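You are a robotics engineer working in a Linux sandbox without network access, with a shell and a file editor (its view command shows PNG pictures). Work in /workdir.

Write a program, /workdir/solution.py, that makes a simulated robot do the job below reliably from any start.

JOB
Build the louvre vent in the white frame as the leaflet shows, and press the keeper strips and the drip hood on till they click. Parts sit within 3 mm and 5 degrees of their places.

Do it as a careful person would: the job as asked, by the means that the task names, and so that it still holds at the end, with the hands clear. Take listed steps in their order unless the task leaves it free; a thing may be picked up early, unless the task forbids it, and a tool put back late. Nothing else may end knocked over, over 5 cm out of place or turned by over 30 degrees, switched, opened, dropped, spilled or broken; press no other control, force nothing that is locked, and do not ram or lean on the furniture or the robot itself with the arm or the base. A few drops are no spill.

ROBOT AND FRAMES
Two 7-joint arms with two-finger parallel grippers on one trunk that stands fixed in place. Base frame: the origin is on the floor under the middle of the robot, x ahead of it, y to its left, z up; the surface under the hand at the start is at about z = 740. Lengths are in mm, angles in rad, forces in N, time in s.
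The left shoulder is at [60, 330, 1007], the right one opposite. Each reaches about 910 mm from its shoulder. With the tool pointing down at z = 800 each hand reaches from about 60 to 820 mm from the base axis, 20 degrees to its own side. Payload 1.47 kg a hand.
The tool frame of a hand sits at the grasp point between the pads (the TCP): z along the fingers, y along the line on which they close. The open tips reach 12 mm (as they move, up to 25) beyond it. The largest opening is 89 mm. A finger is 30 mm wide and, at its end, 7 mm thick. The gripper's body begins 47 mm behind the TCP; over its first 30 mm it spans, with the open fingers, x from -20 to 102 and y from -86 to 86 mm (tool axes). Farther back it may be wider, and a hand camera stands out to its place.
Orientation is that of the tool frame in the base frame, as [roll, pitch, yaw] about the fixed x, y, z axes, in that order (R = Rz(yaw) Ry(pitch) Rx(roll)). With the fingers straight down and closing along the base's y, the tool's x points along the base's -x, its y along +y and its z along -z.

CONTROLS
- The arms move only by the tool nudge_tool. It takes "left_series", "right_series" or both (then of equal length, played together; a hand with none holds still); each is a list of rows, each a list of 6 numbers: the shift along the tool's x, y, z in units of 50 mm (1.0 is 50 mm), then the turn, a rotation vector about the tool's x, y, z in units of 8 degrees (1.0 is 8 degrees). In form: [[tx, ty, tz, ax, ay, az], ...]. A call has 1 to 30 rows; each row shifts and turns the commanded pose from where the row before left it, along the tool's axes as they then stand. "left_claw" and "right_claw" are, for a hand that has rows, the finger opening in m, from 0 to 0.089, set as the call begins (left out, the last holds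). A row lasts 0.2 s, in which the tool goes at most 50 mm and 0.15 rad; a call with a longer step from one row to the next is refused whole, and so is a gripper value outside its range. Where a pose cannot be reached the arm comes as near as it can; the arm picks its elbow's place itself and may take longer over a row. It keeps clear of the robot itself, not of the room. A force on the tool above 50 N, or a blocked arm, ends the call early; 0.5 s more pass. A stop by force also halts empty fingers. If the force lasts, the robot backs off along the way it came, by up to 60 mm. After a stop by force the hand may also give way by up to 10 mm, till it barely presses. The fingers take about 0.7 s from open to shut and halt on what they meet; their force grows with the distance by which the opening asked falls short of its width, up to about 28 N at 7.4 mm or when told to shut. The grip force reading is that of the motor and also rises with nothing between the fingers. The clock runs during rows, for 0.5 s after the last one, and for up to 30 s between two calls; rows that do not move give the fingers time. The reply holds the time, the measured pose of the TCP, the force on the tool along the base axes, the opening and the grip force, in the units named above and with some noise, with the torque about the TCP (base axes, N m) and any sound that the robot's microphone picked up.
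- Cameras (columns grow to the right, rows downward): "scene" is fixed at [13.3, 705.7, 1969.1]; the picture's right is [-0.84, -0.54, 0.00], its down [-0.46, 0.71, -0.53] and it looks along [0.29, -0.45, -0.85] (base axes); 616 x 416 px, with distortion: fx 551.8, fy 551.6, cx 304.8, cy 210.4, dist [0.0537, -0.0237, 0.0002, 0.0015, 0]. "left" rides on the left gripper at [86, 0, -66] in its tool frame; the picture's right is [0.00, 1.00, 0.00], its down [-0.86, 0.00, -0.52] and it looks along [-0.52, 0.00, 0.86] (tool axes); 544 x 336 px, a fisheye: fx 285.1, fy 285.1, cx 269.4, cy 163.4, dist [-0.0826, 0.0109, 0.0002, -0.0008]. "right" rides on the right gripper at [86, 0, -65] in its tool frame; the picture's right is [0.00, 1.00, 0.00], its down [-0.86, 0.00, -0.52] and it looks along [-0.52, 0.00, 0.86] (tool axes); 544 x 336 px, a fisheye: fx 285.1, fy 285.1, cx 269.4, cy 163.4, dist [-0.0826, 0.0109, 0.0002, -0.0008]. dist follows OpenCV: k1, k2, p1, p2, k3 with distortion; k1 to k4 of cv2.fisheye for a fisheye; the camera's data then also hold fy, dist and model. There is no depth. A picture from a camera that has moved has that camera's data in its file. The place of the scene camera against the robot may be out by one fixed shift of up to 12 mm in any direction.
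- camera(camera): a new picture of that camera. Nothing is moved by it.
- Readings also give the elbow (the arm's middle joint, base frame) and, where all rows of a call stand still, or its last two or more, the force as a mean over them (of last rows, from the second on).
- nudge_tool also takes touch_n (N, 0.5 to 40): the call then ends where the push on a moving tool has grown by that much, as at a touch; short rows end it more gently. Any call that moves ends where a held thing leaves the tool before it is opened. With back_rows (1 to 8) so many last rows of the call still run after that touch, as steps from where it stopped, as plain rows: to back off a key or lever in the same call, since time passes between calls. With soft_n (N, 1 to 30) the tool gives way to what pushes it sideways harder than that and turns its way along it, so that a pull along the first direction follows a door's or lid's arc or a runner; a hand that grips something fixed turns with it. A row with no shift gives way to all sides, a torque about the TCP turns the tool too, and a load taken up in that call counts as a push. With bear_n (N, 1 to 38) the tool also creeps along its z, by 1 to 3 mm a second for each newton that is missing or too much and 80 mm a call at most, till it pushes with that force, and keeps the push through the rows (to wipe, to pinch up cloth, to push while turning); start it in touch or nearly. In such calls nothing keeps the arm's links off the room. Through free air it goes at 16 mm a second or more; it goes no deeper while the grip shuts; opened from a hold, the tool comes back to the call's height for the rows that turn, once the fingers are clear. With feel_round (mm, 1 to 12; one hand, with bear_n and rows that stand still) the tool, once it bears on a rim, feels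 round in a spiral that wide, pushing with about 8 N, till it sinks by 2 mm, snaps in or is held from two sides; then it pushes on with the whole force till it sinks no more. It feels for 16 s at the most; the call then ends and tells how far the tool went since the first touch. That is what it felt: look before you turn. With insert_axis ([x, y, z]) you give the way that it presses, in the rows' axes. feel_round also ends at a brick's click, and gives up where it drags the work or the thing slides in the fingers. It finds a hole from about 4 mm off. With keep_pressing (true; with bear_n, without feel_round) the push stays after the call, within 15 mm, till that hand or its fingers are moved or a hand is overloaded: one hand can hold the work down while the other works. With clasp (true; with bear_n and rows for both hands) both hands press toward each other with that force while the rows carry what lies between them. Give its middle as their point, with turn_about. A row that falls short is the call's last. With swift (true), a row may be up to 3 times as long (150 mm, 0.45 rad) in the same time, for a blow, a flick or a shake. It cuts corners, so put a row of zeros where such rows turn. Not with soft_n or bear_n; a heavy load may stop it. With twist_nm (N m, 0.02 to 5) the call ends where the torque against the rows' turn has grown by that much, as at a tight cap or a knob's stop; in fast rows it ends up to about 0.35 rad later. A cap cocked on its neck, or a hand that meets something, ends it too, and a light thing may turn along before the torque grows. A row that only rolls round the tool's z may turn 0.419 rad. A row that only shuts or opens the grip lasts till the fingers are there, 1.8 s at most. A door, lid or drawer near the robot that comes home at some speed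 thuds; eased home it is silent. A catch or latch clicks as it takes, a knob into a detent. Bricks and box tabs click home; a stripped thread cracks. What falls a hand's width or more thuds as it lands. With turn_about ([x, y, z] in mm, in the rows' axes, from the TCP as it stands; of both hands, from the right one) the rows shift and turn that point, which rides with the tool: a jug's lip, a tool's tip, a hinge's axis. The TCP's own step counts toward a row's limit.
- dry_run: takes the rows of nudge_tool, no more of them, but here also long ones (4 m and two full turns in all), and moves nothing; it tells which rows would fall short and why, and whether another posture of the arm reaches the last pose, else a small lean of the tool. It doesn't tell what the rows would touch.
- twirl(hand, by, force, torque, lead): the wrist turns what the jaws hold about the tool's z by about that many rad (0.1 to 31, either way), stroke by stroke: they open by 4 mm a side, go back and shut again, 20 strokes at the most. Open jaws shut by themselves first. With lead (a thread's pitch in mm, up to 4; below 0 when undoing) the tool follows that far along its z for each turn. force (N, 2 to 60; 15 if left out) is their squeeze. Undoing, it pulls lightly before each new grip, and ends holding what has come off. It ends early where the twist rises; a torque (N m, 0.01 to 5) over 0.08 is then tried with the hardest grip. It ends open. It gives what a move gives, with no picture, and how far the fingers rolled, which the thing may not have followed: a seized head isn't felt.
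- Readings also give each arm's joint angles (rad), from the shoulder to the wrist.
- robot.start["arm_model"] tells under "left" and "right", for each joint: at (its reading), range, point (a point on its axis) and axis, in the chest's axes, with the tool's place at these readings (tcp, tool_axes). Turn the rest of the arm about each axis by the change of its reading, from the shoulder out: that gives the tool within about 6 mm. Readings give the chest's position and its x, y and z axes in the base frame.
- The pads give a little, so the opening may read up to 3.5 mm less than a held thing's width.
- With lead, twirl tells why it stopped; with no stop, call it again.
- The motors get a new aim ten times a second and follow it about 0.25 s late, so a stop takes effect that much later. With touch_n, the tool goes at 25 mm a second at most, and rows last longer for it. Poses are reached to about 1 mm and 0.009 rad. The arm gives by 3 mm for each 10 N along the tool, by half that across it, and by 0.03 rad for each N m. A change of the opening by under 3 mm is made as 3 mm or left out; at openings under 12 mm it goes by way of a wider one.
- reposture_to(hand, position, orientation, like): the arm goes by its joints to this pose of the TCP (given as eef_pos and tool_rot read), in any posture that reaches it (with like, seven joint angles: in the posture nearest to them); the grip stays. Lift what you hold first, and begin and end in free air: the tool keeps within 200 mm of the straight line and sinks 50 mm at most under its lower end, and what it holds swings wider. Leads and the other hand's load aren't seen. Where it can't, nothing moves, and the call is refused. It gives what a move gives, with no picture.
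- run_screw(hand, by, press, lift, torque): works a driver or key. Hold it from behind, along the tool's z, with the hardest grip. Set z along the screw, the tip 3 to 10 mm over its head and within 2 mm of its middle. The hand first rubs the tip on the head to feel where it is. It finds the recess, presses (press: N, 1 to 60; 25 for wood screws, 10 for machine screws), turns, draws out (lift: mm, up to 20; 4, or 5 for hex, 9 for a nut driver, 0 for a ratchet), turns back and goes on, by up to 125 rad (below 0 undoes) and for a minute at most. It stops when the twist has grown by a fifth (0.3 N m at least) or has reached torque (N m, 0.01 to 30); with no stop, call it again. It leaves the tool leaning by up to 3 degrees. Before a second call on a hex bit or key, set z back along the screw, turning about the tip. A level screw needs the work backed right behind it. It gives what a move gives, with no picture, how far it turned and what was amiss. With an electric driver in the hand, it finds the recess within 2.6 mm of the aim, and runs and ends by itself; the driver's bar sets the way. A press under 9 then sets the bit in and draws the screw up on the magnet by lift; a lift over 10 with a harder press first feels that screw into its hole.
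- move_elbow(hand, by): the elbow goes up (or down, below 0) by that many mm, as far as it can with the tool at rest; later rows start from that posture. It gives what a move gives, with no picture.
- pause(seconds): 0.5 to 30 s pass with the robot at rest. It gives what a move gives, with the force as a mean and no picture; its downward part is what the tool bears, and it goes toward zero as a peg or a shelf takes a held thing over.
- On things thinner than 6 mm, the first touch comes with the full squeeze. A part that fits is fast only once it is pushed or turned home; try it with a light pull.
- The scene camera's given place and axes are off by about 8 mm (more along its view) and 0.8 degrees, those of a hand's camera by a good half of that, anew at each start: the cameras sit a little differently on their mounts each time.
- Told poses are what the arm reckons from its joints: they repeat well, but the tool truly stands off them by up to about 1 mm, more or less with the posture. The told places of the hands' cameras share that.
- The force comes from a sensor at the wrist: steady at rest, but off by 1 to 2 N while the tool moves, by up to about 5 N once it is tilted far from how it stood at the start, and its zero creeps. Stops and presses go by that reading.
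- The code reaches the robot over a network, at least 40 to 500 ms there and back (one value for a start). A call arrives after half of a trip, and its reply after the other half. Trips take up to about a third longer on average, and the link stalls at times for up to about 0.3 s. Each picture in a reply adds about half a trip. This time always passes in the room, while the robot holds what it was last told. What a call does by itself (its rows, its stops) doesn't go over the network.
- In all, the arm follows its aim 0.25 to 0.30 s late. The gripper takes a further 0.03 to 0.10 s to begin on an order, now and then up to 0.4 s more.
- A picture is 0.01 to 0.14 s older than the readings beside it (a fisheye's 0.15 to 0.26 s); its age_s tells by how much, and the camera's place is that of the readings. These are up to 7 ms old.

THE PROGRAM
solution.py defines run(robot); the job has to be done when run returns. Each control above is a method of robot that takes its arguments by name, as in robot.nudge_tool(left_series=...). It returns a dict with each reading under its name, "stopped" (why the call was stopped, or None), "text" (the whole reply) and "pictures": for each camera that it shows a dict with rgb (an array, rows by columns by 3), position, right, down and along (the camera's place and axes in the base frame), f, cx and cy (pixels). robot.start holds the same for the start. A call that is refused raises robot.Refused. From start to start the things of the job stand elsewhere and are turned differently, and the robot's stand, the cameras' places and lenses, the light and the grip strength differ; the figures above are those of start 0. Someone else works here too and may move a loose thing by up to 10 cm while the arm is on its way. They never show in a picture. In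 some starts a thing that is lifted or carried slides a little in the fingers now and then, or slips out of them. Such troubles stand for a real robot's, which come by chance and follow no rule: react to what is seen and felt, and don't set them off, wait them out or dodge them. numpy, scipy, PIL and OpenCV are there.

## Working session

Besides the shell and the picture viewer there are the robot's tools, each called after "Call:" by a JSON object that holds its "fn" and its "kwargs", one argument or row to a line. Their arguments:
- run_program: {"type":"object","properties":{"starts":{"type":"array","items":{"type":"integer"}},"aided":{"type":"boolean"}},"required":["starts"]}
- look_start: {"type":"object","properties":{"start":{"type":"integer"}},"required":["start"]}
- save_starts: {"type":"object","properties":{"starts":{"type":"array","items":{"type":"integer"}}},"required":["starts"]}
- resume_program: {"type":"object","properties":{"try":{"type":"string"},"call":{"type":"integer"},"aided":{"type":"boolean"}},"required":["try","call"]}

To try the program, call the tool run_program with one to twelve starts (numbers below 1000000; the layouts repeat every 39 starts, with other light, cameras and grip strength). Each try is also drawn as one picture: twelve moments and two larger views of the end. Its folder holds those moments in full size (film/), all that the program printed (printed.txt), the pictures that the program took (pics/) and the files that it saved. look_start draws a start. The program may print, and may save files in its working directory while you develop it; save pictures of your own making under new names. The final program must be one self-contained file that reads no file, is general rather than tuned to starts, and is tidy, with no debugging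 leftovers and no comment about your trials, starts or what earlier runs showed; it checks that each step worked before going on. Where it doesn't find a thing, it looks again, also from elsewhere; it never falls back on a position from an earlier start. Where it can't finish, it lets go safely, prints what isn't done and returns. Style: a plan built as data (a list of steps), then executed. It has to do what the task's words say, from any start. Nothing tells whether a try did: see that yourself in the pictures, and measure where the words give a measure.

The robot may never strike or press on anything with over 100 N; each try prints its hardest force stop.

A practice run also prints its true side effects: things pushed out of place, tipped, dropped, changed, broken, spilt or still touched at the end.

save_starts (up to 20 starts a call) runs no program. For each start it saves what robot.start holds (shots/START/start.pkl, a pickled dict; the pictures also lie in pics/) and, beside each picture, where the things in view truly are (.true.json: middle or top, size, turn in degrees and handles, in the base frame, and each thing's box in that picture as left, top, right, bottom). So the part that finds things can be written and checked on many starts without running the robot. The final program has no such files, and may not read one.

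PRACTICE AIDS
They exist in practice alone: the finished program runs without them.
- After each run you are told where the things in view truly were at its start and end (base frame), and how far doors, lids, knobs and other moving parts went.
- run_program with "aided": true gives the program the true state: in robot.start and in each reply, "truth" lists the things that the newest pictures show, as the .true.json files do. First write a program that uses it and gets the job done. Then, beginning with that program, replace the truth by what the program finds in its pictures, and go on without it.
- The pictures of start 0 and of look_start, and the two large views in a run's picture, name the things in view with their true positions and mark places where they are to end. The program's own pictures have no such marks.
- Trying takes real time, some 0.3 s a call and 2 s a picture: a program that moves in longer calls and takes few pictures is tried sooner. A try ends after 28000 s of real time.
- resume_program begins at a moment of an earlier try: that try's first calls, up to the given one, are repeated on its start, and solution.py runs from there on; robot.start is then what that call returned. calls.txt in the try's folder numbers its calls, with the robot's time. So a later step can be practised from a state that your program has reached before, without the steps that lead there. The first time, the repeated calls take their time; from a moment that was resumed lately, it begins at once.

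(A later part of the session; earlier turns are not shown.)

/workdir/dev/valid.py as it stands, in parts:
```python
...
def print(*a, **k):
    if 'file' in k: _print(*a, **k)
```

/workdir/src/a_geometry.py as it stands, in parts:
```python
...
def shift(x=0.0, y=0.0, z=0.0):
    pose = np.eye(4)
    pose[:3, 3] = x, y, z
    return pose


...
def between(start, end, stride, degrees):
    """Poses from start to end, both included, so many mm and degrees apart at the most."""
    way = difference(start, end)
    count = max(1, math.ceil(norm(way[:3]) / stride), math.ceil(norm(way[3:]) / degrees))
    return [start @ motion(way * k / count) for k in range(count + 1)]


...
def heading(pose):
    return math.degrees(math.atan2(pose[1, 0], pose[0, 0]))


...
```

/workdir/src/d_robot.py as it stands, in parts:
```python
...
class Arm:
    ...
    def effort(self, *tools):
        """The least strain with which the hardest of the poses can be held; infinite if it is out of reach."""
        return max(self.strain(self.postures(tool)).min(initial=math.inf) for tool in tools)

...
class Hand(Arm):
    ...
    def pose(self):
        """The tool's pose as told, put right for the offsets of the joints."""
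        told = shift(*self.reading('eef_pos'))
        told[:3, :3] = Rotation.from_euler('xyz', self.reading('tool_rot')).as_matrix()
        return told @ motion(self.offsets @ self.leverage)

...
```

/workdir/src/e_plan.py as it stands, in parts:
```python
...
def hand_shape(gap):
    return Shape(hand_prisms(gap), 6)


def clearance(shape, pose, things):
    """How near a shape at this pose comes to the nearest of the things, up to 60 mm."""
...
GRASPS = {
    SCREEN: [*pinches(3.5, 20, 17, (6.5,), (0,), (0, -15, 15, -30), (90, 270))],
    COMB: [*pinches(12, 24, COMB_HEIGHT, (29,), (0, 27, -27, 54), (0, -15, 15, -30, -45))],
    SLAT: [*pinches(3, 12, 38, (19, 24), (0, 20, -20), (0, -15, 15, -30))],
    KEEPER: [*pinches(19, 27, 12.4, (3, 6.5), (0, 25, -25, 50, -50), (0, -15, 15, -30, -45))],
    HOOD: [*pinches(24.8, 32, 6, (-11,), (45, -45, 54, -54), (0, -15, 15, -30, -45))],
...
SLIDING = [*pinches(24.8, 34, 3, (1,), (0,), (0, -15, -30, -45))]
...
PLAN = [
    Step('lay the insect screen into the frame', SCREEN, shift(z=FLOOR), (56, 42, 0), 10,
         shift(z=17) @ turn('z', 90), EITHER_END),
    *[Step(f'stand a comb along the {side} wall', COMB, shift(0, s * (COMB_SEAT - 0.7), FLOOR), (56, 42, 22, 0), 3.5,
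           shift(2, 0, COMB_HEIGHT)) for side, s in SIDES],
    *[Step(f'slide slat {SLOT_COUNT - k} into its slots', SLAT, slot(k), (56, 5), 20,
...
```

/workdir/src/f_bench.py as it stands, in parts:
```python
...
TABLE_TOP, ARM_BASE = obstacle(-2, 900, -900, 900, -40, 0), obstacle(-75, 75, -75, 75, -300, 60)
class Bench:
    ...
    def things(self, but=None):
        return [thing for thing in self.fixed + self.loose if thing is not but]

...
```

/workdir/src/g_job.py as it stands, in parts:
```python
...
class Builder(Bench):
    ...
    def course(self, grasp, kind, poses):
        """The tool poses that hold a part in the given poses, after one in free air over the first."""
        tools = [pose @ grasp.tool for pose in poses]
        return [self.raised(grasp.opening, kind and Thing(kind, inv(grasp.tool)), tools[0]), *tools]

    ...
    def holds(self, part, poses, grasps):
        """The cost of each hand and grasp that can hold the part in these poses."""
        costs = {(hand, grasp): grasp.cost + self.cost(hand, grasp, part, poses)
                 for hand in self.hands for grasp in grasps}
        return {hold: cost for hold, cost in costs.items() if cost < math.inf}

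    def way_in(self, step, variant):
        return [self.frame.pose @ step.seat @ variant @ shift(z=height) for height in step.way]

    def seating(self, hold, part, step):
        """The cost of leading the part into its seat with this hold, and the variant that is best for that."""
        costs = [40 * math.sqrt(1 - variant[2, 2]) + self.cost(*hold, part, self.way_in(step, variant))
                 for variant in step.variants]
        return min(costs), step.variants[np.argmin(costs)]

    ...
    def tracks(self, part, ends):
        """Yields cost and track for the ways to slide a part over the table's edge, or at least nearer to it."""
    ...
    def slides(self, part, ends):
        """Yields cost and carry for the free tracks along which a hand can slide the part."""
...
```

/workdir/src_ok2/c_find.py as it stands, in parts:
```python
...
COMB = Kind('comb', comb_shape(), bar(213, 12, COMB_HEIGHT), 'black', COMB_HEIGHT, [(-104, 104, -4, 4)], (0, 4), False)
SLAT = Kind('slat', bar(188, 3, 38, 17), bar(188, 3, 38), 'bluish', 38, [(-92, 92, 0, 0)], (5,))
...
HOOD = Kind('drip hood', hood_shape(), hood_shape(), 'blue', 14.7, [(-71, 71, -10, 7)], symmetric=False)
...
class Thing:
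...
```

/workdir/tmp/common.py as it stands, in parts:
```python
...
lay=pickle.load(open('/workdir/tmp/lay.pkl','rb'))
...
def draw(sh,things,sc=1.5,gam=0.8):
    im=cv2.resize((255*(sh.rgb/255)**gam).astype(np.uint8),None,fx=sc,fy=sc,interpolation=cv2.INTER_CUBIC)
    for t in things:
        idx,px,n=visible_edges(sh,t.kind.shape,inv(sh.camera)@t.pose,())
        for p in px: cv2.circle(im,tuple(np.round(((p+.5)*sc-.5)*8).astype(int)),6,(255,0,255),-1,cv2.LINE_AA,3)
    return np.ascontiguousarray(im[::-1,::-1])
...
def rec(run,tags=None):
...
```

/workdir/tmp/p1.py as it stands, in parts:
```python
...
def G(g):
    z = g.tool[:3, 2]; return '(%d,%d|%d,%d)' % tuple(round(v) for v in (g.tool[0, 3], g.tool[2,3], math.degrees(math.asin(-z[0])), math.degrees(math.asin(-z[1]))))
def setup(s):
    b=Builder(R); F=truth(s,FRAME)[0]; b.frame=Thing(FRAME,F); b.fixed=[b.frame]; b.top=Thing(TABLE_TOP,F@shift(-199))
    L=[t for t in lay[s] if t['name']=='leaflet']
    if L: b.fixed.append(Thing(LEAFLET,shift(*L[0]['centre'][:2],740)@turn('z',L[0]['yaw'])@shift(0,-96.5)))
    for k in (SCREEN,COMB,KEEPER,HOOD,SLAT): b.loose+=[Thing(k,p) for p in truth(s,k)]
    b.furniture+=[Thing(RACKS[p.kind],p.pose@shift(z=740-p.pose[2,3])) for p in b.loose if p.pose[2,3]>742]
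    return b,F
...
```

```bash
cd /workdir && export OMP_NUM_THREADS=1 OPENBLAS_NUM_THREADS=1; cat > tmp/q1.py <<'EOF'
exec(open('tmp/p1.py').read().split('#MAIN')[0])
b,F=setup(18)
print(F[:3,3])
for t in b.loose+b.fixed:
    if t.kind is not SLAT: print(t.kind.name,t.pose[:3,3],heading(t.pose))
for st in PLAN[:3]:
    part=[p for p in b.loose if p.kind is st.kind][0]
    picks=b.holds(part,[part.pose],GRASPS[part.kind])
    print(st.task,len(picks))
    for h,c in picks.items(): print('  ',h[0].side,G(h[1]),'%.0f'%heading(h[1].tool),'%.1f'%c, '%.1f'%b.seating(h,part,st)[0]) if st is PLAN[2] else 0
    b.loose.remove(part); part.pose=F@st.seat; b.fixed.append(part)
EOF
python3 tmp/q1.py
```

```text
[566.  35. 740.]
screen [ 480. -329.  740.] -89.0
comb [ 639. -242.  740.] -98.00000000000003
comb [ 760. -132.  740.] 96.00000000000001
keeper strip [802. 321. 740.] -12.0
keeper strip [753. 145. 740.] 78.0
drip hood [ 706. -262.  740.] -86.0
frame [566.  35. 740.] 0.0
lay the insect screen into the frame 8
stand a comb along the left wall 40
stand a comb along the right wall 0
```

```bash
cd /workdir && export OMP_NUM_THREADS=1 OPENBLAS_NUM_THREADS=1; cat > tmp/q1.py <<'EOF'
exec(open('tmp/p1.py').read().split('#MAIN')[0])
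b,F=setup(18)
st=PLAN[2]; part=[p for p in b.loose if p.kind is COMB][1]
for hand in b.hands:
    for g in GRASPS[COMB][:14]:
        above,*_,tool=b.course(g,COMB,[part.pose])
        print(hand.side,G(g),heading(g.tool),'%.1f %.1f'%(hand.effort(above),hand.effort(tool)),['%.1f'%clearance(hand_shape(g.opening),tool,[t]) for t in b.things(part) if t.kind is not SLAT],clearance(hand_shape(g.opening),above,b.fixed))
print([t for t in lay[18] if t['name']=='leaflet'])
EOF
python3 tmp/q1.py
cat > tmp/q2.py <<'EOF'
exec(open('tmp/p1.py').read().split('#MAIN')[0])
R_=rec('040_start77',['look_over'])
sh=[s for s in R_ if s.n>=548][0]
b,F=setup(38); print(F[:3,3],[ (t.kind.name,t.pose[:3,3],heading(t.pose)) for t in b.fixed])
b.fixed=sh.fixed; b.loose=sh.loose; b.frame=b.fixed[0]; b.top=Thing(TABLE_TOP,b.frame.pose@shift(-199)); b.table=739.7
print([ (t.kind.name,t.pose[:3,3],heading(t.pose)) for t in b.fixed[:2]+b.loose])
part=b.loose[0]; step=PLAN[-1]
for hold in itertools.product(b.hands,GRASPS[HOOD]):
    out=[]
    for v in step.variants:
        above,*_,tool=b.course(hold[1],HOOD,b.way_in(step,v))
        out.append('%.1f/%.1f/%.1f/%.0f'%(hold[0].effort(above),hold[0].effort(tool),clearance(hand_shape(32),tool,b.fixed),clearance(hand_shape(32),above,b.fixed)))
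    if any('inf' not in o for o in out): print(hold[0].side,G(hold[1]),'%.0f'%heading(hold[1].tool),out)
EOF
python3 tmp/q2.py
```

```text
right (0,54|0,0) 180.0 inf inf ['33.6', '60.0', '43.6', '60.0', '60.0', '34.9'] 60.0
right (0,54|0,0) -7.016709298534876e-15 inf inf ['33.6', '60.0', '43.6', '60.0', '60.0', '34.9'] 60.0
right (3,57|15,0) 180.0 inf inf ['33.7', '60.0', '40.8', '60.0', '60.0', '39.5'] 60.0
right (-3,57|-15,0) -7.016709298534876e-15 inf inf ['33.8', '60.0', '48.0', '60.0', '60.0', '41.4'] 60.0
right (-3,57|-15,0) 180.0 inf inf ['33.8', '60.0', '48.0', '60.0', '60.0', '41.4'] 60.0
right (3,57|15,0) -7.016709298534876e-15 inf inf ['33.7', '60.0', '40.8', '60.0', '60.0', '39.5'] 60.0
right (6,58|30,0) 180.0 inf inf ['28.7', '60.0', '42.5', '60.0', '60.0', '41.9'] 60.0
right (-6,58|-30,0) -7.016709298534876e-15 inf inf ['38.5', '60.0', '47.9', '60.0', '60.0', '41.8'] 60.0
right (7,57|45,0) 180.0 inf inf ['21.2', '60.0', '42.4', '60.0', '60.0', '41.8'] 60.0
right (-7,57|-45,0) -7.016709298534876e-15 inf inf ['38.6', '60.0', '47.8', '60.0', '60.0', '40.1'] 60.0
right (-27,54|0,0) 180.0 inf inf ['57.4', '60.0', '46.6', '60.0', '60.0', '31.9'] 60.0
right (27,54|0,0) -7.016709298534876e-15 inf inf ['28.2', '60.0', '46.6', '60.0', '60.0', '57.9'] 60.0
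right (-24,57|15,0) 180.0 inf inf ['50.8', '60.0', '43.1', '60.0', '60.0', '34.9'] 60.0
right (24,57|-15,0) -7.016709298534876e-15 inf inf ['31.7', '60.0', '44.7', '60.0', '60.0', '54.5'] 60.0
left (0,54|0,0) 180.0 inf inf ['33.6', '60.0', '43.6', '60.0', '60.0', '34.9'] 60.0
left (0,54|0,0) -7.016709298534876e-15 inf inf ['33.6', '60.0', '43.6', '60.0', '60.0', '34.9'] 60.0
left (3,57|15,0) 180.0 inf inf ['33.7', '60.0', '40.8', '60.0', '60.0', '39.5'] 60.0
left (-3,57|-15,0) -7.016709298534876e-15 inf inf ['33.8', '60.0', '48.0', '60.0', '60.0', '41.4'] 60.0
left (-3,57|-15,0) 180.0 inf inf ['33.8', '60.0', '48.0', '60.0', '60.0', '41.4'] 60.0
left (3,57|15,0) -7.016709298534876e-15 inf inf ['33.7', '60.0', '40.8', '60.0', '60.0', '39.5'] 60.0
left (6,58|30,0) 180.0 inf inf ['28.7', '60.0', '42.5', '60.0', '60.0', '41.9'] 60.0
left (-6,58|-30,0) -7.016709298534876e-15 inf inf ['38.5', '60.0', '47.9', '60.0', '60.0', '41.8'] 60.0
left (7,57|45,0) 180.0 inf inf ['21.2', '60.0', '42.4', '60.0', '60.0', '41.8'] 60.0
left (-7,57|-45,0) -7.016709298534876e-15 inf inf ['38.6', '60.0', '47.8', '60.0', '60.0', '40.1'] 60.0
left (-27,54|0,0) 180.0 inf inf ['57.4', '60.0', '46.6', '60.0', '60.0', '31.9'] 60.0
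left (27,54|0,0) -7.016709298534876e-15 inf inf ['28.2', '60.0', '46.6', '60.0', '60.0', '57.9'] 60.0
left (-24,57|15,0) 180.0 inf inf ['50.8', '60.0', '43.1', '60.0', '60.0', '34.9'] 60.0
left (24,57|-15,0) -7.016709298534876e-15 inf inf ['31.7', '60.0', '44.7', '60.0', '60.0', '54.5'] 60.0
[]
[666.  35. 740.] [('frame', array([666.,  35., 740.]), 0.0)]
[('frame', array([666.64,  34.63, 739.71]), -0.08365828819690245), ('leaflet', array([855.28, -99.23, 739.71]), -89.59296168699296), ('drip hood', array([ 737.62, -293.25,  739.71]), 91.89093687880859)]
right (51,18|30,0) 180 ['inf/inf/2.5/36', 'inf/inf/1.3/36', 'inf/inf/0.2/36', '1.7/2.2/-0.8/36']
right (52,17|45,0) 180 ['inf/inf/-3.2/33', 'inf/inf/-4.6/33', '2.7/3.9/-5.9/33', '1.4/2.2/-7.2/33']
right (60,18|30,0) 180 ['inf/inf/-0.3/34', 'inf/inf/-0.9/35', 'inf/inf/-1.7/35', '1.5/2.0/-2.9/35']
right (61,17|45,0) 180 ['inf/inf/-5.2/34', 'inf/inf/-6.0/34', '2.5/3.4/-5.5/34', '1.3/2.0/-5.4/35']
left (-48,17|-15,0) 180 ['inf/inf/5.0/32', 'inf/inf/5.0/31', 'inf/inf/4.0/31', '1.2/1.3/2.5/30']
left (39,18|-30,0) -0 ['inf/inf/5.0/35', 'inf/inf/5.1/35', 'inf/inf/4.1/36', '2.6/3.3/2.6/36']
left (38,17|-45,0) -0 ['inf/inf/4.7/33', 'inf/inf/4.8/33', 'inf/inf/4.2/34', '1.9/2.9/2.7/34']
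left (-48,17|-15,0) -0 ['inf/inf/5.0/32', 'inf/inf/5.0/31', 'inf/inf/4.0/31', '1.2/1.3/2.5/30']
left (-51,18|-30,0) -0 ['inf/inf/2.9/36', 'inf/inf/2.2/36', '1.7/2.0/1.0/36', '0.6/0.9/-0.4/36']
left (-52,17|-45,0) -0 ['inf/inf/-3.3/33', '3.3/inf/-4.6/33', '1.5/2.2/-6.1/33', '0.8/1.3/-7.4/33']
left (-57,17|-15,0) 180 ['inf/inf/5.0/30', 'inf/inf/5.0/29', 'inf/2.8/3.8/27', '1.0/1.1/2.5/26']
left (47,17|-45,0) -0 ['inf/inf/3.6/33', 'inf/inf/2.9/34', 'inf/inf/2.6/34', '2.1/3.3/2.7/34']
left (-57,17|-15,0) -0 ['inf/inf/5.0/30', 'inf/inf/5.0/29', 'inf/2.8/3.8/27', '1.0/1.1/2.5/26']
left (-60,18|-30,0) -0 ['inf/inf/0.6/34', 'inf/inf/-0.1/35', '1.6/1.8/-0.8/35', '0.5/0.8/-2.8/35']
left (-61,17|-45,0) -0 ['inf/inf/-5.0/34', '3.1/3.8/-6.1/34', '1.5/2.1/-5.7/34', '0.7/1.2/-5.1/35']
```

```bash
cd /workdir && export OMP_NUM_THREADS=1 OPENBLAS_NUM_THREADS=1; cat > tmp/q2.py <<'EOF'
exec(open('tmp/p1.py').read().split('#MAIN')[0])
R_=rec('040_start77',['look_over'])
sh=[s for s in R_ if s.n>=548][0]
b,F=setup(38)
b.fixed=sh.fixed; b.loose=sh.loose; b.frame=b.fixed[0]; b.top=Thing(TABLE_TOP,b.frame.pose@shift(-199)); b.table=739.7
part=b.loose[0]; step=PLAN[-1]
ends = {hold: b.seating(hold, part, step)[0] + hold[1].cost for hold in itertools.product(b.hands, GRASPS[part.kind])}
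ends = {hold: cost for hold, cost in ends.items() if cost < math.inf}
for h,c in ends.items(): print(h[0].side,G(h[1]),'%.0f'%heading(h[1].tool),c)
print(b.holds(part,[part.pose],SLIDING))
for cost,track in b.tracks(part,ends):
    poses = [pose for a, b_ in zip((part.pose, *track), track) for pose in between(a, b_, 25, 15)[1:]]
    print(cost,[(p[:2,3].round().tolist(),round(heading(p))) for p in track],min(clearance(part.kind.hull, pose, b.things(part) + b.furniture) for pose in poses))
for c,k in b.slides(part,ends): print(c)
print([(t.pose[:3,3]) for t in b.furniture])
EOF
python3 tmp/q2.py
```

```text
left (-48,17|-15,0) 180 12.261630236222217
left (39,18|-30,0) -0 14.963026711041563
left (38,17|-45,0) -0 15.388878497184496
left (-48,17|-15,0) -0 12.261577410506941
left (-51,18|-30,0) -0 13.253603496900435
left (-57,17|-15,0) 180 12.803540984916712
left (47,17|-45,0) -0 16.467693836417332
left (-57,17|-15,0) -0 12.803167715434466
{(<__main__.Hand object at 0x7febab2cc830>, Grasp(tool=array([[-1.  ,  0.  ,  0.  ,  0.  ],
       [ 0.  ,  1.  ,  0.  ,  0.  ],
       [-0.  ,  0.  , -1.  , 25.86],
       [ 0.  ,  0.  ,  0.  ,  1.  ]]), width=24.8, opening=34, closing=0, cost=0.0, twist=0)): np.float64(1.9369071117982335), (<__main__.Hand object at 0x7febab2cc830>, Grasp(tool=array([[ 1.  , -0.  , -0.  ,  0.  ],
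       [-0.  , -1.  ,  0.  ,  0.  ],
       [-0.  ,  0.  , -1.  , 25.86],
       [ 0.  ,  0.  ,  0.  ,  1.  ]]), width=24.8, opening=34, closing=0, cost=0.0, twist=0)): np.float64(1.9369943627238904), (<__main__.Hand object at 0x7febab2cc830>, Grasp(tool=array([[-0.97,  0.  , -0.26, -5.83],
       [ 0.  ,  1.  ,  0.  ,  0.  ],
       [ 0.26,  0.  , -0.97, 28.89],
       [ 0.  ,  0.  ,  0.  ,  1.  ]]), width=24.8, opening=34, closing=0, cost=0.8999999999999999, twist=0)): np.float64(3.019416056236541), (<__main__.Hand object at 0x7febab2cc830>, Grasp(tool=array([[ 0.97, -0.  ,  0.26,  5.83],
       [-0.  , -1.  , -0.  , -0.  ],
       [ 0.26,  0.  , -0.97, 28.89],
       [ 0.  ,  0.  ,  0.  ,  1.  ]]), width=24.8, opening=34, closing=0, cost=0.8999999999999999, twist=0)): np.float64(2.9032774576116185), (<__main__.Hand object at 0x7febab2cc830>, Grasp(tool=array([[-0.87,  0.  , -0.5 ,  0.15],
       [ 0.  ,  1.  ,  0.  ,  0.  ],
       [ 0.5 ,  0.  , -0.87, 30.03],
       [ 0.  ,  0.  ,  0.  ,  1.  ]]), width=24.8, opening=34, closing=0, cost=1.7999999999999998, twist=0)): np.float64(4.524036609403182), (<__main__.Hand object at 0x7febab2cc830>, Grasp(tool=array([[ 0.87, -0.  ,  0.5 , -0.15],
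       [-0.  , -1.  , -0.  ,  0.  ],
       [ 0.5 ,  0.  , -0.87, 30.03],
       [ 0.  ,  0.  ,  0.  ,  1.  ]]), width=24.8, opening=34, closing=0, cost=1.7999999999999998, twist=0)): np.float64(4.191744760383738), (<__main__.Hand object at 0x7febab2cc830>, Grasp(tool=array([[-0.71,  0.  , -0.71,  6.97],
       [ 0.  ,  1.  ,  0.  ,  0.  ],
       [ 0.71,  0.  , -0.71, 29.18],
       [ 0.  ,  0.  ,  0.  ,  1.  ]]), width=24.8, opening=34, closing=0, cost=2.6999999999999997, twist=0)): np.float64(7.398403167894797), (<__main__.Hand object at 0x7febab2cc830>, Grasp(tool=array([[ 0.71, -0.  ,  0.71, -6.97],
       [-0.  , -1.  , -0.  ,  0.  ],
       [ 0.71,  0.  , -0.71, 29.18],
       [ 0.  ,  0.  ,  0.  ,  1.  ]]), width=24.8, opening=34, closing=0, cost=2.6999999999999997, twist=0)): np.float64(6.4509009031444435)}
13.412930046147995 [([487.0, -285.0], 0)] 14.694344135548178
13.412930046147995 [([756.0, -286.0], 92), ([487.0, -285.0], 0)] 14.453330099621533
13.412930046147995 [([846.0, -286.0], 92), ([487.0, -285.0], 0)] -3.4673358585257414
inf [([487.0, -285.0], 180)] 16.17830745492057
inf [([756.0, -286.0], 92), ([487.0, -285.0], 180)] 13.169844135968049
inf [([846.0, -286.0], 92), ([487.0, -285.0], 180)] -3.4673358585257414
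12.57467387129123 [([487.0, -250.0], 0)] 9.933744861936319
12.57467387129123 [([756.0, -251.0], 92), ([487.0, -250.0], 0)] -6.846972146536446
12.57467387129123 [([846.0, -251.0], 92), ([487.0, -250.0], 0)] -3.9595114068332524
inf [([487.0, -250.0], 180)] 8.83989804586616
inf [([756.0, -251.0], 92), ([487.0, -250.0], 180)] -9.871972146533398
inf [([846.0, -251.0], 92), ([487.0, -250.0], 180)] -9.29052785344746
15.209034504386242 [([487.0, -320.0], 0)] 21.391159271520408
15.209034504386242 [([756.0, -321.0], 92), ([487.0, -320.0], 0)] 36.39407800667988
15.209034504386242 [([846.0, -321.0], 92), ([487.0, -320.0], 0)] -3.2008211053547972
inf [([487.0, -320.0], 180)] 22.231198284556555
inf [([756.0, -321.0], 92), ([487.0, -320.0], 180)] 36.72502456144372
inf [([846.0, -321.0], 92), ([487.0, -320.0], 180)] -3.2008211053547972
20.53856048674119
19.30853403561454
20.715940011506735
23.886455657383088
22.660684762151647
24.048534111394293
20.795867092738295
19.016791323953953
21.134241415434605
21.52824530323219
20.466455996914625
21.578323980815615
24.47192061059939
23.377017299645814
24.9831210657097
[array([  60., -330., 1007.]), array([  60.,  330., 1007.]), array([ 631., -126.,  740.]), array([ 631., -178.,  740.]), array([531., 305., 740.]), array([561., 305., 740.]), array([591., 305., 740.]), array([621., 305., 740.]), array([651., 305., 740.]), array([681., 305., 740.]), array([711., 305., 740.])]
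```

```bash
cd /workdir && grep -n "search slat" runs/040_start77/log.txt; ls runs/040_start77; grep -n "LEANING\|for y in\|JOINT_LOW =" runs/040_start77/solution.py 2>/dev/null; sed -n '/== press a keeper strip onto the right/,/drip hood onto/p' runs/040_start77/log.txt | cut -c1-200
```

```text
10: 75 search slat 23 4.5s 0.81(591.4 305.1 744.7|89.9) 0.75(531.5 305.1 744.7|90.0) 0.70(621.4 304.9 744.7|89.9) 0.68(651.2 304.9 744.7|89.9) 0.65(681.2 304.8 744.7|90.0) 0.47(709.7 305.0 744.7|89.2) 0.44(502.8 -314.6 744.7|95.1) 0.44(558.5 305.3 744.7|90.0)
89:365 search slat 3 0.5s 0.76(561.3 305.6 744.7|90.0) 0.70(711.1 305.1 744.7|89.9)
101:407 search slat 3 1.3s 0.27(269.9 -247.4 744.7|89.8) 0.24(309.9 -378.9 744.7|90.7)
106:432 search slat 6 2.5s 0.38(708.5 293.6 744.7|90.0) 0.31(467.8 -266.1 744.7|89.8) 0.31(838.5 232.1 744.7|108.0)
calls.txt
film
film.png
log.txt
pics
printed.txt
rec.pkl
solution.py
486:                     for x in np.linspace(x0, x1, 9) for y in np.linspace(y0, y1, 5)])
548:JOINT_LOW = np.array([-3.054, -2.024, -3.054, 0.76, -3.054, -0.7, -3.054])  # short of folding the hand back
817:LEANING = tuple(shift(0, -7.5, 11) @ turn('x', angle) @ shift(0, 7.5, -11) for angle in (0, 4, 8, 12))
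855:         shift(0, -7.5, 14.7) @ turn('z', 90), LEANING, presses=(0, 45, -45), firmness=38),
1104:        for y in (-320, -285, -355):
512 == press a keeper strip onto the right comb t 1034.5
512  plan (766.3 369.4 739.7|99.5) left grasp(2 -0 31|lean 15 -0|yaw -0) lean 0 0.6s
517  confirm True [ 0.49  0.52  0.   -0.  ] sup [0.88 0.44 0.89 0.44 0.25] 0.91 173
524  picked gap 19.3 grip 27.4
528  measure frame [ 0.21  0.47  0.16 -0.02] sup 0.88 gap 18.8
533    at [-0.24  0.13  1.54] F [-0.2  0.2  3.2] M [-10.  30.  -0.]
539     heard: snap F [-1.5  2.2 16.6]
540    bear [  0   0 -22] 7 [[-1, 2, 16], [-2, 2, 17], [-2, 2, 17], [0, 0, 2]]
540  lead_in -> None [-0.4   0.39  0.27] F [-0.3  0.5  2.3]
548   stroke 0 N short 0.4 [ 0.  -0.  12.4]
548 == press the drip hood onto the far wall t 1100.4
```

```bash
cd /workdir && sed -n '80,116p' runs/040_start77/log.txt | cut -c1-200; grep -h "search slat 2[0-9]" runs/04[01]*/log.txt runs/037*/log.txt | sed 's/([^)]*)//g'
```

```text
327  confirm True [ 0.17  0.07  0.   -0.  ] sup [0.71 0.55 0.41 0.39 0.36] 0.72 106
334  picked gap 2.8 grip 25.2
338  measure frame [-0.47  1.04  0.12  0.05] sup 0.90 gap 2.8
343    at [-0.57  0.61  0.85] F [0.5  0.14 0.02] M [-10.  56.  10.]
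343  lead_in -> None [-0.57  0.61  0.85] F [ 0.3 -0.2 -0.8]
351   stroke 0 N short 0.0 [ 0. -0. 38.]
351 == slide slat 6 into its slots t 721.3
351  plan (709.7 305.0 744.7|89.2) left grasp(0 0 43|lean -0 -0|yaw 180) lean 0 0.7s
356  confirm False [-1.08 -0.89  0.   -0.  ] sup [0.46 0.46 0.66 0.39 0.44] 0.46 106
365 search slat 3 0.5s 0.76(561.3 305.6 744.7|90.0) 0.70(711.1 305.1 744.7|89.9)
365  plan (561.3 305.6 744.7|90.0) left grasp(0 0 43|lean 0 -0|yaw -0) lean 0 0.8s
368  confirm True [-0.87  0.55  0.   -0.  ] sup [0.93 0.44 0.53 0.35 0.37] 0.88 106
375  picked gap 2.8 grip 25.0
379  measure frame [-0.41  0.96 -0.73  0.06] sup 0.82 gap 2.8
384    at [-0.58  0.52  0.8 ] F [0.3  0.09 0.3 ] M [10. 44. -7.]
384  lead_in -> None [-0.58  0.52  0.8 ] F [ 0.3 -0.2 -0.5]
392   stroke 0 N short 0.6 [ 0.  0. 38.]
392 == start the last slat in its slots by the near wall and let it slide home t 798.1
392  plan (502.8 -314.6 744.7|95.1) right grasp(0 0 48|lean -0 -0|yaw 180) lean 0 0.8s
398  confirm False [13.37  8.73  0.   -5.37] sup [0.27 0.51 0.16 0.42 0.17] 0.14 106
402     other posture [ 0.05 -0.08  0.01  2.23  0.11  0.99 -1.57] [-0.06 -0.08  0.12  2.23  0.11  0.99 -1.57]
407 search slat 3 1.3s 0.27(269.9 -247.4 744.7|89.8) 0.24(309.9 -378.9 744.7|90.7)
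407  plan (269.9 -247.4 744.7|89.8) left grasp(0 0 48|lean -0 -0|yaw 180) lean 0 1.3s
412  confirm False [12.83 13.35  0.    4.35] sup [0.13 0.15 0.15 0.17 0.16] 0.12 106
414     other posture [ 0.18  0.04 -0.16  2.14  0.12  0.82  2.57] [ 0.07  0.04 -0.05  2.14  0.11  0.82  2.57]
424     other posture [-0.24  0.04  0.16  2.13  0.12  0.83  2.46] [-0.08  0.04  0.    2.13  0.13  0.83  2.46]
432 search slat 6 2.5s 0.38(708.5 293.6 744.7|90.0) 0.31(467.8 -266.1 744.7|89.8) 0.31(838.5 232.1 744.7|108.0)
432  plan (708.5 293.6 744.7|90.0) left grasp(0 0 48|lean -0 -0|yaw 180) lean 0 0.8s
435  confirm True [14.21 -3.62  0.    1.16] sup [0.44 0.44 0.67 0.4  0.45] 0.51 106
435  plan (712.1 307.8 744.7|91.1) left grasp(0 0 48|lean -0 -0|yaw 180) lean 0 0.7s
438  confirm True [-0.46  1.24  0.   -0.  ] sup [0.82 0.53 0.42 0.33 0.49] 0.62 106
445  picked gap 2.8 grip 24.5
448  measure frame [-0.24  1.02 -0.06  0.06] sup 0.79 gap 2.8
453    at [ 0.54 -0.49  0.92] F [-0.1   0.17 -0.25] M [-10.  -2. -14.]
453  lead_in -> None [ 0.54 -0.49  0.92] F [ 0.2 -0.1 -0.7]
461   stroke 0 N short -0.6 [ 0.    0.96 39.72]
461 == press a keeper strip onto the left comb t 939.2
 75 search slat 23 4.5s 0.73 0.70 0.68 0.67 0.61 0.61 0.60 0.48
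 84 search slat 26 5.6s 0.76 0.75 0.72 0.66 0.66 0.64 0.61 0.49
 84 search slat 26 5.4s 0.82 0.76 0.75 0.71 0.70 0.65 0.64 0.60
 82 search slat 25 5.0s 0.83 0.83 0.82 0.77 0.75 0.72 0.70 0.31
 85 search slat 26 6.0s 0.81 0.79 0.75 0.72 0.68 0.67 0.62 0.46
 84 search slat 26 5.5s 0.79 0.76 0.75 0.75 0.74 0.73 0.71 0.27
 84 search slat 26 5.5s 0.83 0.82 0.82 0.80 0.71 0.70 0.60 0.55
 81 search slat 25 4.7s 0.84 0.83 0.78 0.77 0.72 0.72 0.70 0.32
 84 search slat 26 4.9s 0.84 0.83 0.82 0.79 0.78 0.77 0.74 0.36
 82 search slat 25 4.9s 0.83 0.83 0.82 0.81 0.81 0.78 0.76 0.33
 75 search slat 23 4.5s 0.81 0.75 0.70 0.68 0.65 0.47 0.44 0.44
 85 search slat 26 5.5s 0.82 0.81 0.68 0.68 0.66 0.63 0.51 0.44
 85 search slat 26 5.4s 0.84 0.79 0.78 0.75 0.71 0.68 0.66 0.31
 84 search slat 26 5.0s 0.79 0.78 0.73 0.69 0.69 0.67 0.64 0.49
 85 search slat 26 4.6s 0.86 0.86 0.82 0.79 0.74 0.72 0.71 0.27
 75 search slat 23 3.9s 0.82 0.81 0.78 0.77 0.77 0.74 0.71 0.41
```

```bash
cd /workdir && ls -d runs/03[0-9]* | tr '\n' ' '; grep -H "STOP" runs/*/log.txt | cut -c1-220 | head -30
```

```text
runs/030_start1 runs/031_start1 runs/032_start40 runs/033_start21 runs/034_start24 runs/035_start24 runs/036_start40 runs/037_start41 runs/037_start44 runs/037_start56 runs/037_start71 runs/038_start71 runs/039_start41 runs/028_start2/log.txt: 96     STOP stopped (right hand): the held thing left the tool; the commanded pose is now the measured one
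runs/028_start2/log.txt:121     STOP stopped in row 4 (right hand): the held thing left the tool; the commanded pose is now the measured one
runs/029_start1/log.txt: 98     STOP stopped in row 1 (right hand): the held thing left the tool; the commanded pose is now the measured one
runs/029_start1/log.txt:183     STOP stopped in row 1 (right hand): the held thing left the tool; the commanded pose is now the measured one
runs/029_start1/log.txt:184     STOP stopped in row 1 (right hand): the held thing left the tool; the commanded pose is now the measured one
runs/031_start1/log.txt: 96     STOP stopped (right hand): the held thing left the tool; the commanded pose is now the measured one
runs/032_start40/log.txt:171     STOP stopped in row 1 (right hand): the held thing left the tool; the commanded pose is now the measured one
runs/032_start40/log.txt:172     STOP stopped in row 3 (right hand): the held thing left the tool; the commanded pose is now the measured one
runs/032_start40/log.txt:185     STOP stopped in row 1 (right hand): the held thing left the tool; the commanded pose is now the measured one
runs/032_start40/log.txt:195     STOP stopped in row 1 (right hand): the held thing left the tool; the commanded pose is now the measured one
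runs/032_start40/log.txt:209     STOP stopped in row 1 (right hand): the held thing left the tool; the commanded pose is now the measured one
runs/033_start21/log.txt: 95     STOP stopped in row 4 (right hand): the held thing left the tool; the commanded pose is now the measured one
runs/034_start24/log.txt: 94     STOP stopped in row 1 (right hand): the held thing left the tool; the commanded pose is now the measured one
runs/035_start24/log.txt: 95     STOP stopped in row 3 (right hand): the held thing left the tool; the commanded pose is now the measured one
runs/035_start24/log.txt: 96     STOP stopped in row 4 (right hand): the held thing left the tool; the commanded pose is now the measured one
runs/035_start24/log.txt:167     STOP stopped in row 5 (right hand): the held thing left the tool; the commanded pose is now the measured one
runs/037_start44/log.txt:423     STOP stopped (left hand): the held thing left the tool; the commanded pose is now the measured one
runs/040_start45/log.txt: 94     STOP stopped in row 4 (right hand): the held thing left the tool; the commanded pose is now the measured one
runs/040_start46/log.txt: 93     STOP stopped (right hand): the held thing left the tool; the commanded pose is now the measured one
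runs/040_start51/log.txt:545     STOP stopped in row 1 (right hand): the force on the tool passed its limit at 50 N (the readings are from after the stop); the commanded pose is now the measured one
runs/040_start58/log.txt:188     STOP stopped in row 4 (left hand): the held thing left the tool; the commanded pose is now the measured one
runs/040_start66/log.txt:519     STOP stopped in row 5 (left hand): the held thing left the tool; the commanded pose is now the measured one
runs/040_start73/log.txt:331     STOP stopped in row 1 (left hand): the held thing left the tool; the commanded pose is now the measured one
runs/040_start73/log.txt:498     STOP stopped in row 4 (right hand): the held thing left the tool; the commanded pose is now the measured one
```

```bash
cd /workdir && sed -n '/== lay the insect/,$p' runs/040_start46/log.txt | cut -c1-220 | head -30; sed -n '84,104p' runs/040_start46/calls.txt | cut -c1-260
```

```text
 82 == lay the insect screen into the frame t 141.5
 82  plan (677.3 -447.7 740.1|102.9) right grasp(0 0 31|lean -0 -0|yaw -90) lean 0 0.1s
 85  confirm True [ 0.86  0.03  0.   -0.  ] sup [0.86 0.7  0.86 0.7  0.67] 0.79 391
 92  picked gap 4.1 grip 26.1
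 93     STOP stopped (right hand): the held thing left the tool; the commanded pose is now the measured one
 93    TROUBLE in swing_to the right hand was stopped: stopped (right hand): the held thing left the tool; the commanded pose is now the measured one
 94 == lay the insect screen into the frame t 182.8
104 search screen 3 0.1s 
136 search screen 10 1.7s 0.25(738.2 -261.2 740.1|127.9)
136  plan (738.2 -261.2 740.1|127.9) right grasp(0 0 31|lean -0 -0|yaw -90) lean 0 0.1s
139  confirm True [46.85  8.91  0.    1.66] sup [0.68 0.7  0.69 0.73 0.67] 0.60 321
139    TROUBLE in plan_carry the screen cannot be reached
139 == lay the insect screen into the frame t 263.7
139    TROUBLE in plan_carry the screen cannot be reached
139 == lay the insect screen into the frame t 263.7
139    TROUBLE in plan_carry the screen cannot be reached
140 end: cpu 51 wall 361
84 166.2 s pause
85 166.3 s camera
86 168.9 s nudge_tool
87 171.4 s reposture_to
88 172.6 s nudge_tool
89 175.5 s nudge_tool
90 176.5 s nudge_tool
91 177.9 s nudge_tool
92 179.3 s nudge_tool
93 180.8 s reposture_to
94 182.8 s nudge_tool
95 184.3 s nudge_tool
96 188.5 s reposture_to
97 189.6 s pause
98 189.7 s camera
99 193.7 s reposture_to
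100 194.8 s pause
101 194.9 s camera
102 197.5 s reposture_to
103 198.6 s pause
104 198.7 s camera
```

```bash
cd /workdir && for f in runs/037*/log.txt runs/040*/log.txt runs/041*/log.txt; do echo $f $(grep "measure load" $f | sed 's/.*load \[//; s/\].*//' | awk '{printf "(%.1f %.1f %.1f|%.1f) ", $1,$2,$3,$5}') "|" $(grep "lead_in ->" $f | sed 's/.*-> \([A-Za-z0-9.-]*\) \[//; s/\].*//' | awk '{printf "%.0f ", $3}'); done
```

```text
runs/037_start41/log.txt (0.4 -0.1 0.6|-0.1) (0.6 -0.1 0.5|-0.4) | 0 1 1 0 1 11 1 1 1 1 0 1 1 1 1 2 -1 1 1 1 1 0 0 1 1 1 1 1 1 1 1 1 1 1 2
runs/037_start44/log.txt (-0.7 0.1 -5.6|-0.1) (0.2 -0.0 0.6|-0.0) (-1.0 0.6 -1.0|0.3) | -0 2 1 11 1 1 0 1 0 1 0 1 3
runs/037_start56/log.txt (0.7 -0.3 0.7|-0.3) (0.6 -0.2 0.7|-0.2) (0.9 0.3 0.0|0.1) | -0 1 1 0 1 1 1 0 1 1 0 0 2
runs/037_start71/log.txt (1.5 0.4 -0.6|0.1) (1.2 0.1 -0.2|-0.8) (-0.9 0.1 -0.7|0.7) | 1 0 2 10 0 1 1 0 0 1 0 1 1 1 1 0 3
runs/040_start110/log.txt (1.4 -0.4 -0.4|-0.6) (1.4 -0.6 -0.8|-0.1) (1.1 -0.7 -0.8|0.3) (0.6 -0.4 -1.4|0.1) (0.5 -0.5 -1.5|-0.1) (0.6 -0.5 -0.1|-0.1) (0.5 -0.6 -0.1|0.2) | 1 44 43 3 42 1 44 1 12 13 11 0 9 1
runs/040_start43/log.txt (5.8 -1.5 -5.9|-6.2) (10.0 -2.3 -10.7|-9.3) (10.1 -2.5 -10.8|-8.7) (10.4 -2.3 -10.3|-9.1) (8.7 -2.5 -9.2|-7.7) (9.9 -2.4 -8.1|-9.6) (0.8 -1.1 0.5|-0.0) (4.0 -1.2 1.4|-4.6) (3.5 -1.0 -9.1|-3.4) (4.0 -1.2 -17.2|-3.7) (2.9 -1.0 -19.3|-1.9) (6.3 -0.7 -24.2|-5.0) | 4 29 19 30 16 31 42 71 71 60 53 51 46
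runs/040_start45/log.txt (0.4 -0.1 -0.1|-0.6) (-0.7 0.7 0.8|0.5) (0.1 -0.9 1.5|-0.4) | -0 1 1 0 -0 0 0 1 1 0 0 3 4
runs/040_start46/log.txt |
runs/040_start47/log.txt (0.6 -0.8 1.3|0.1) (0.4 -0.8 0.5|-0.1) (1.8 1.3 -0.6|-0.2) | 0 1 2 1 0 1 0 1 0 1 -0 0 3
runs/040_start51/log.txt (1.5 -0.7 1.4|-0.1) (1.1 -0.1 0.4|-0.9) (-1.8 -0.1 -2.1|-0.1) (-1.2 -0.1 -1.0|-0.6) | 0 1 1 12 10 11 -1 1 1 1 2 0 0 3 4
runs/040_start54/log.txt (0.9 0.0 1.1|-0.5) (0.9 -0.1 -0.2|-0.4) (0.0 0.6 -1.1|0.4) | 0 2 1 1 1 0 1 0 1 0 -0 -0 4
runs/040_start58/log.txt (1.8 -0.4 -0.8|-1.3) (1.5 -0.6 0.5|0.0) (-1.3 1.3 -3.2|1.4) | 7 1 2 0 0 1 -0 0 -0 0 0 0 1
runs/040_start66/log.txt (0.7 1.0 -4.1|0.2) (1.0 -0.3 0.1|-0.8) (0.6 -1.1 0.4|0.6) | -0 2 1 1 0 1 12 1 1 1 -0 2 8
runs/040_start73/log.txt (1.3 -0.1 1.8|0.2) (1.5 -0.1 0.4|-0.9) (0.3 -0.3 -7.1|0.8) | -0 1 1 2 0 1 1 0 0 1 -0 0 0
runs/040_start77/log.txt (0.9 -0.3 -0.5|-0.8) (1.2 0.1 0.9|-0.2) | 0 1 2 1 11 8 0 1 1 1 1 0
runs/040_start80/log.txt (0.1 -0.5 0.3|0.2) (2.2 0.8 3.0|-1.1) (1.5 0.9 3.0|-0.2) (1.2 1.0 3.1|0.8) (2.3 1.1 3.5|0.9) (1.1 1.1 3.7|2.8) (-1.3 1.0 3.1|5.3) (2.6 0.9 2.8|-1.3) (1.8 1.1 2.6|-0.2) (1.2 1.1 3.0|1.2) (2.7 1.2 3.8|1.0) (0.5 1.2 2.8|2.4) (0.4 1.1 2.7|2.4) (2.2 0.9 3.0|-1.2) (-0.9 0.9 -0.8|4.2) (-1.1 1.0 -0.0|6.4) (-2.9 1.1 -0.6|8.1) (-2.0 0.9 -0.1|7.8) (-2.6 0.8 0.0|8.8) (6.2 0.7 -3.1|-6.3) (6.7 0.8 -2.9|-6.9) (4.5 0.8 -4.1|-2.5) (4.8 0.8 -3.9|-1.9) (7.1 0.8 -4.2|-3.9) (9.5 0.7 -6.3|-5.9) | -0 0 45 44 5 45 43 30 45 44 4 46 43 44 37 44 48 4 48 47 33 20 26 27 20 44
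runs/041_start110/log.txt |
runs/041_start43/log.txt |
runs/041_start51/log.txt |
runs/041_start54/log.txt |
runs/041_start80/log.txt |
```

```bash
cd /workdir && for r in 031_start1 028_start2; do sed -n '/== lay the insect/,$p' runs/$r/log.txt | cut -c1-200 | head -6; done; sed -n '/^41[0-9] /,/^46[0-9] /p' runs/037_start44/log.txt | cut -c1-200; sed -n '418,426p' runs/037_start44/calls.txt
```

```text
 84 == lay the insect screen into the frame t 148.5
 84  plan (520.2 -265.4 739.8|156.6) right grasp(0 0 31|lean 0 0|yaw 90) lean 0 0.1s
 88  confirm True [ 0.52  0.21  0.   -0.  ] sup 0.81 0.80 442
 95  picked gap 4.0 grip 26.4
 96     STOP stopped (right hand): the held thing left the tool; the commanded pose is now the measured one
 96    TROUBLE in swing_to the right hand was stopped: stopped (right hand): the held thing left the tool; the commanded pose is now the measured one
410  slid to (789.8 375.0 739.2|64.5) gap 18.7
410  plan (789.8 375.0 739.2|64.5) left grasp(-3 0 32|lean -30 0|yaw -0) lean 0 0.7s
415  confirm True [ 0.62  0.38  0.   -0.  ] sup [0.9  0.48 0.9  0.48 0.26] 0.88 173
422  picked gap 18.7 grip 27.7
423     STOP stopped (left hand): the held thing left the tool; the commanded pose is now the measured one
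423    TROUBLE in swing_to the left hand was stopped: stopped (left hand): the held thing left the tool; the commanded pose is now the measured one
424 == press a keeper strip onto the left comb t 763.2
424  plan (609.4 384.3 739.2|94.8) left grasp(0 0 28|lean -0 -0|yaw 180) lean 0 1.3s
428  confirm True [ 0.48 -0.09  0.   -0.  ] sup [0.81 0.46 0.81 0.46 0.34] 0.85 173
435  picked gap 18.7 grip 28.4
438  measure frame [-0.17  0.35  0.48  0.  ] sup 0.76 gap 18.7
444    at [-0.23  0.18  1.32] F [ 0.2 -0.1  3.1] M [-10.  10.  10.]
445     heard: snap F [-0.1  1.   1.1]
445  lead_in -> None [-0.13 -0.28  0.22] F [-0.1  1.   1.1]
453   stroke 28 N short 0.2 [-0.  -0.  12.4]
458   stroke 28 N short -0.2 [70.  -0.  12.4]
460     other posture [-0.44 -0.05  0.82  2.39  0.05  0.79  0.34] [-0.2  -0.04  0.58  2.39  0.03  0.78  0.36]
418 752.6 s nudge_tool
419 755.6 s nudge_tool
420 756.7 s nudge_tool
421 758.2 s nudge_tool
422 759.9 s nudge_tool
423 761.9 s reposture_to
424 763.2 s nudge_tool
425 766.0 s nudge_tool
426 767.7 s reposture_to
```

```bash
cd /workdir && export OMP_NUM_THREADS=1; cat > tmp/q3.py <<'EOF'
exec(open('tmp/common.py').read())
S=rec('040_start46')
S=[s for s in S if s.n>=94]
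print([(s.n,s.tag) for s in S])
ims=[draw(s,[],0.9) for s in S[:3]+S[-7:-4]+S[-3:]]
im=np.vstack([np.hstack(ims[i:i+3]) for i in (0,3,6)])
cv2.imwrite('tmp/a.png',im[...,::-1])
EOF
python3 tmp/q3.py; cat dev/pv.py
```

```text
[(98, 'approach'), (101, 'approach'), (104, 'approach'), (107, 'approach'), (110, 'approach'), (113, 'approach'), (116, 'approach'), (120, 'approach'), (123, 'approach'), (126, 'approach'), (129, 'approach'), (133, 'approach'), (136, 'approach'), (139, 'look_over')]
def grid(img,o1,o2,s,step,d1=1,d2=1,gam=1.0):
    img=(255*(img/255.)**gam).astype(np.uint8).copy(); h,w=img.shape[:2]
    for k in range(-2000,2000,step):
        x=int(round((k-o1)*s*d1)); y=int(round((k-o2)*s*d2))
        if 0<=x<w: cv2.line(img,(x,0),(x,8),(255,255,0),1); cv2.putText(img,str(k),(x-10,20),0,0.35,(255,255,0),1)
        if 0<=y<h: cv2.line(img,(0,y),(8,y),(255,255,0),1); cv2.putText(img,str(k),(10,y+4),0,0.35,(255,255,0),1)
    for k in range(-2000,2000,step):
        for m in range(-2000,2000,step):
            x=int(round((k-o1)*s*d1)); y=int(round((m-o2)*s*d2))
            if 0<=x<w and 0<=y<h: img[y,x]=(255,0,255)
    return img
def save(name,img): cv2.imwrite(name,np.ascontiguousarray(img[...,::-1]))
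def stack(rows):
    rows=[[r] if not isinstance(r,list) else r for r in rows]
    out=[]
    for r in rows:
        H=max(m.shape[0] for m in r); out.append(np.hstack([np.pad(m,((0,H-m.shape[0]),(0,2),(0,0))) for m in r]))
    W=max(m.shape[1] for m in out)
    return np.vstack([np.pad(m,((0,2),(0,W-m.shape[1]),(0,0))) for m in out])
```

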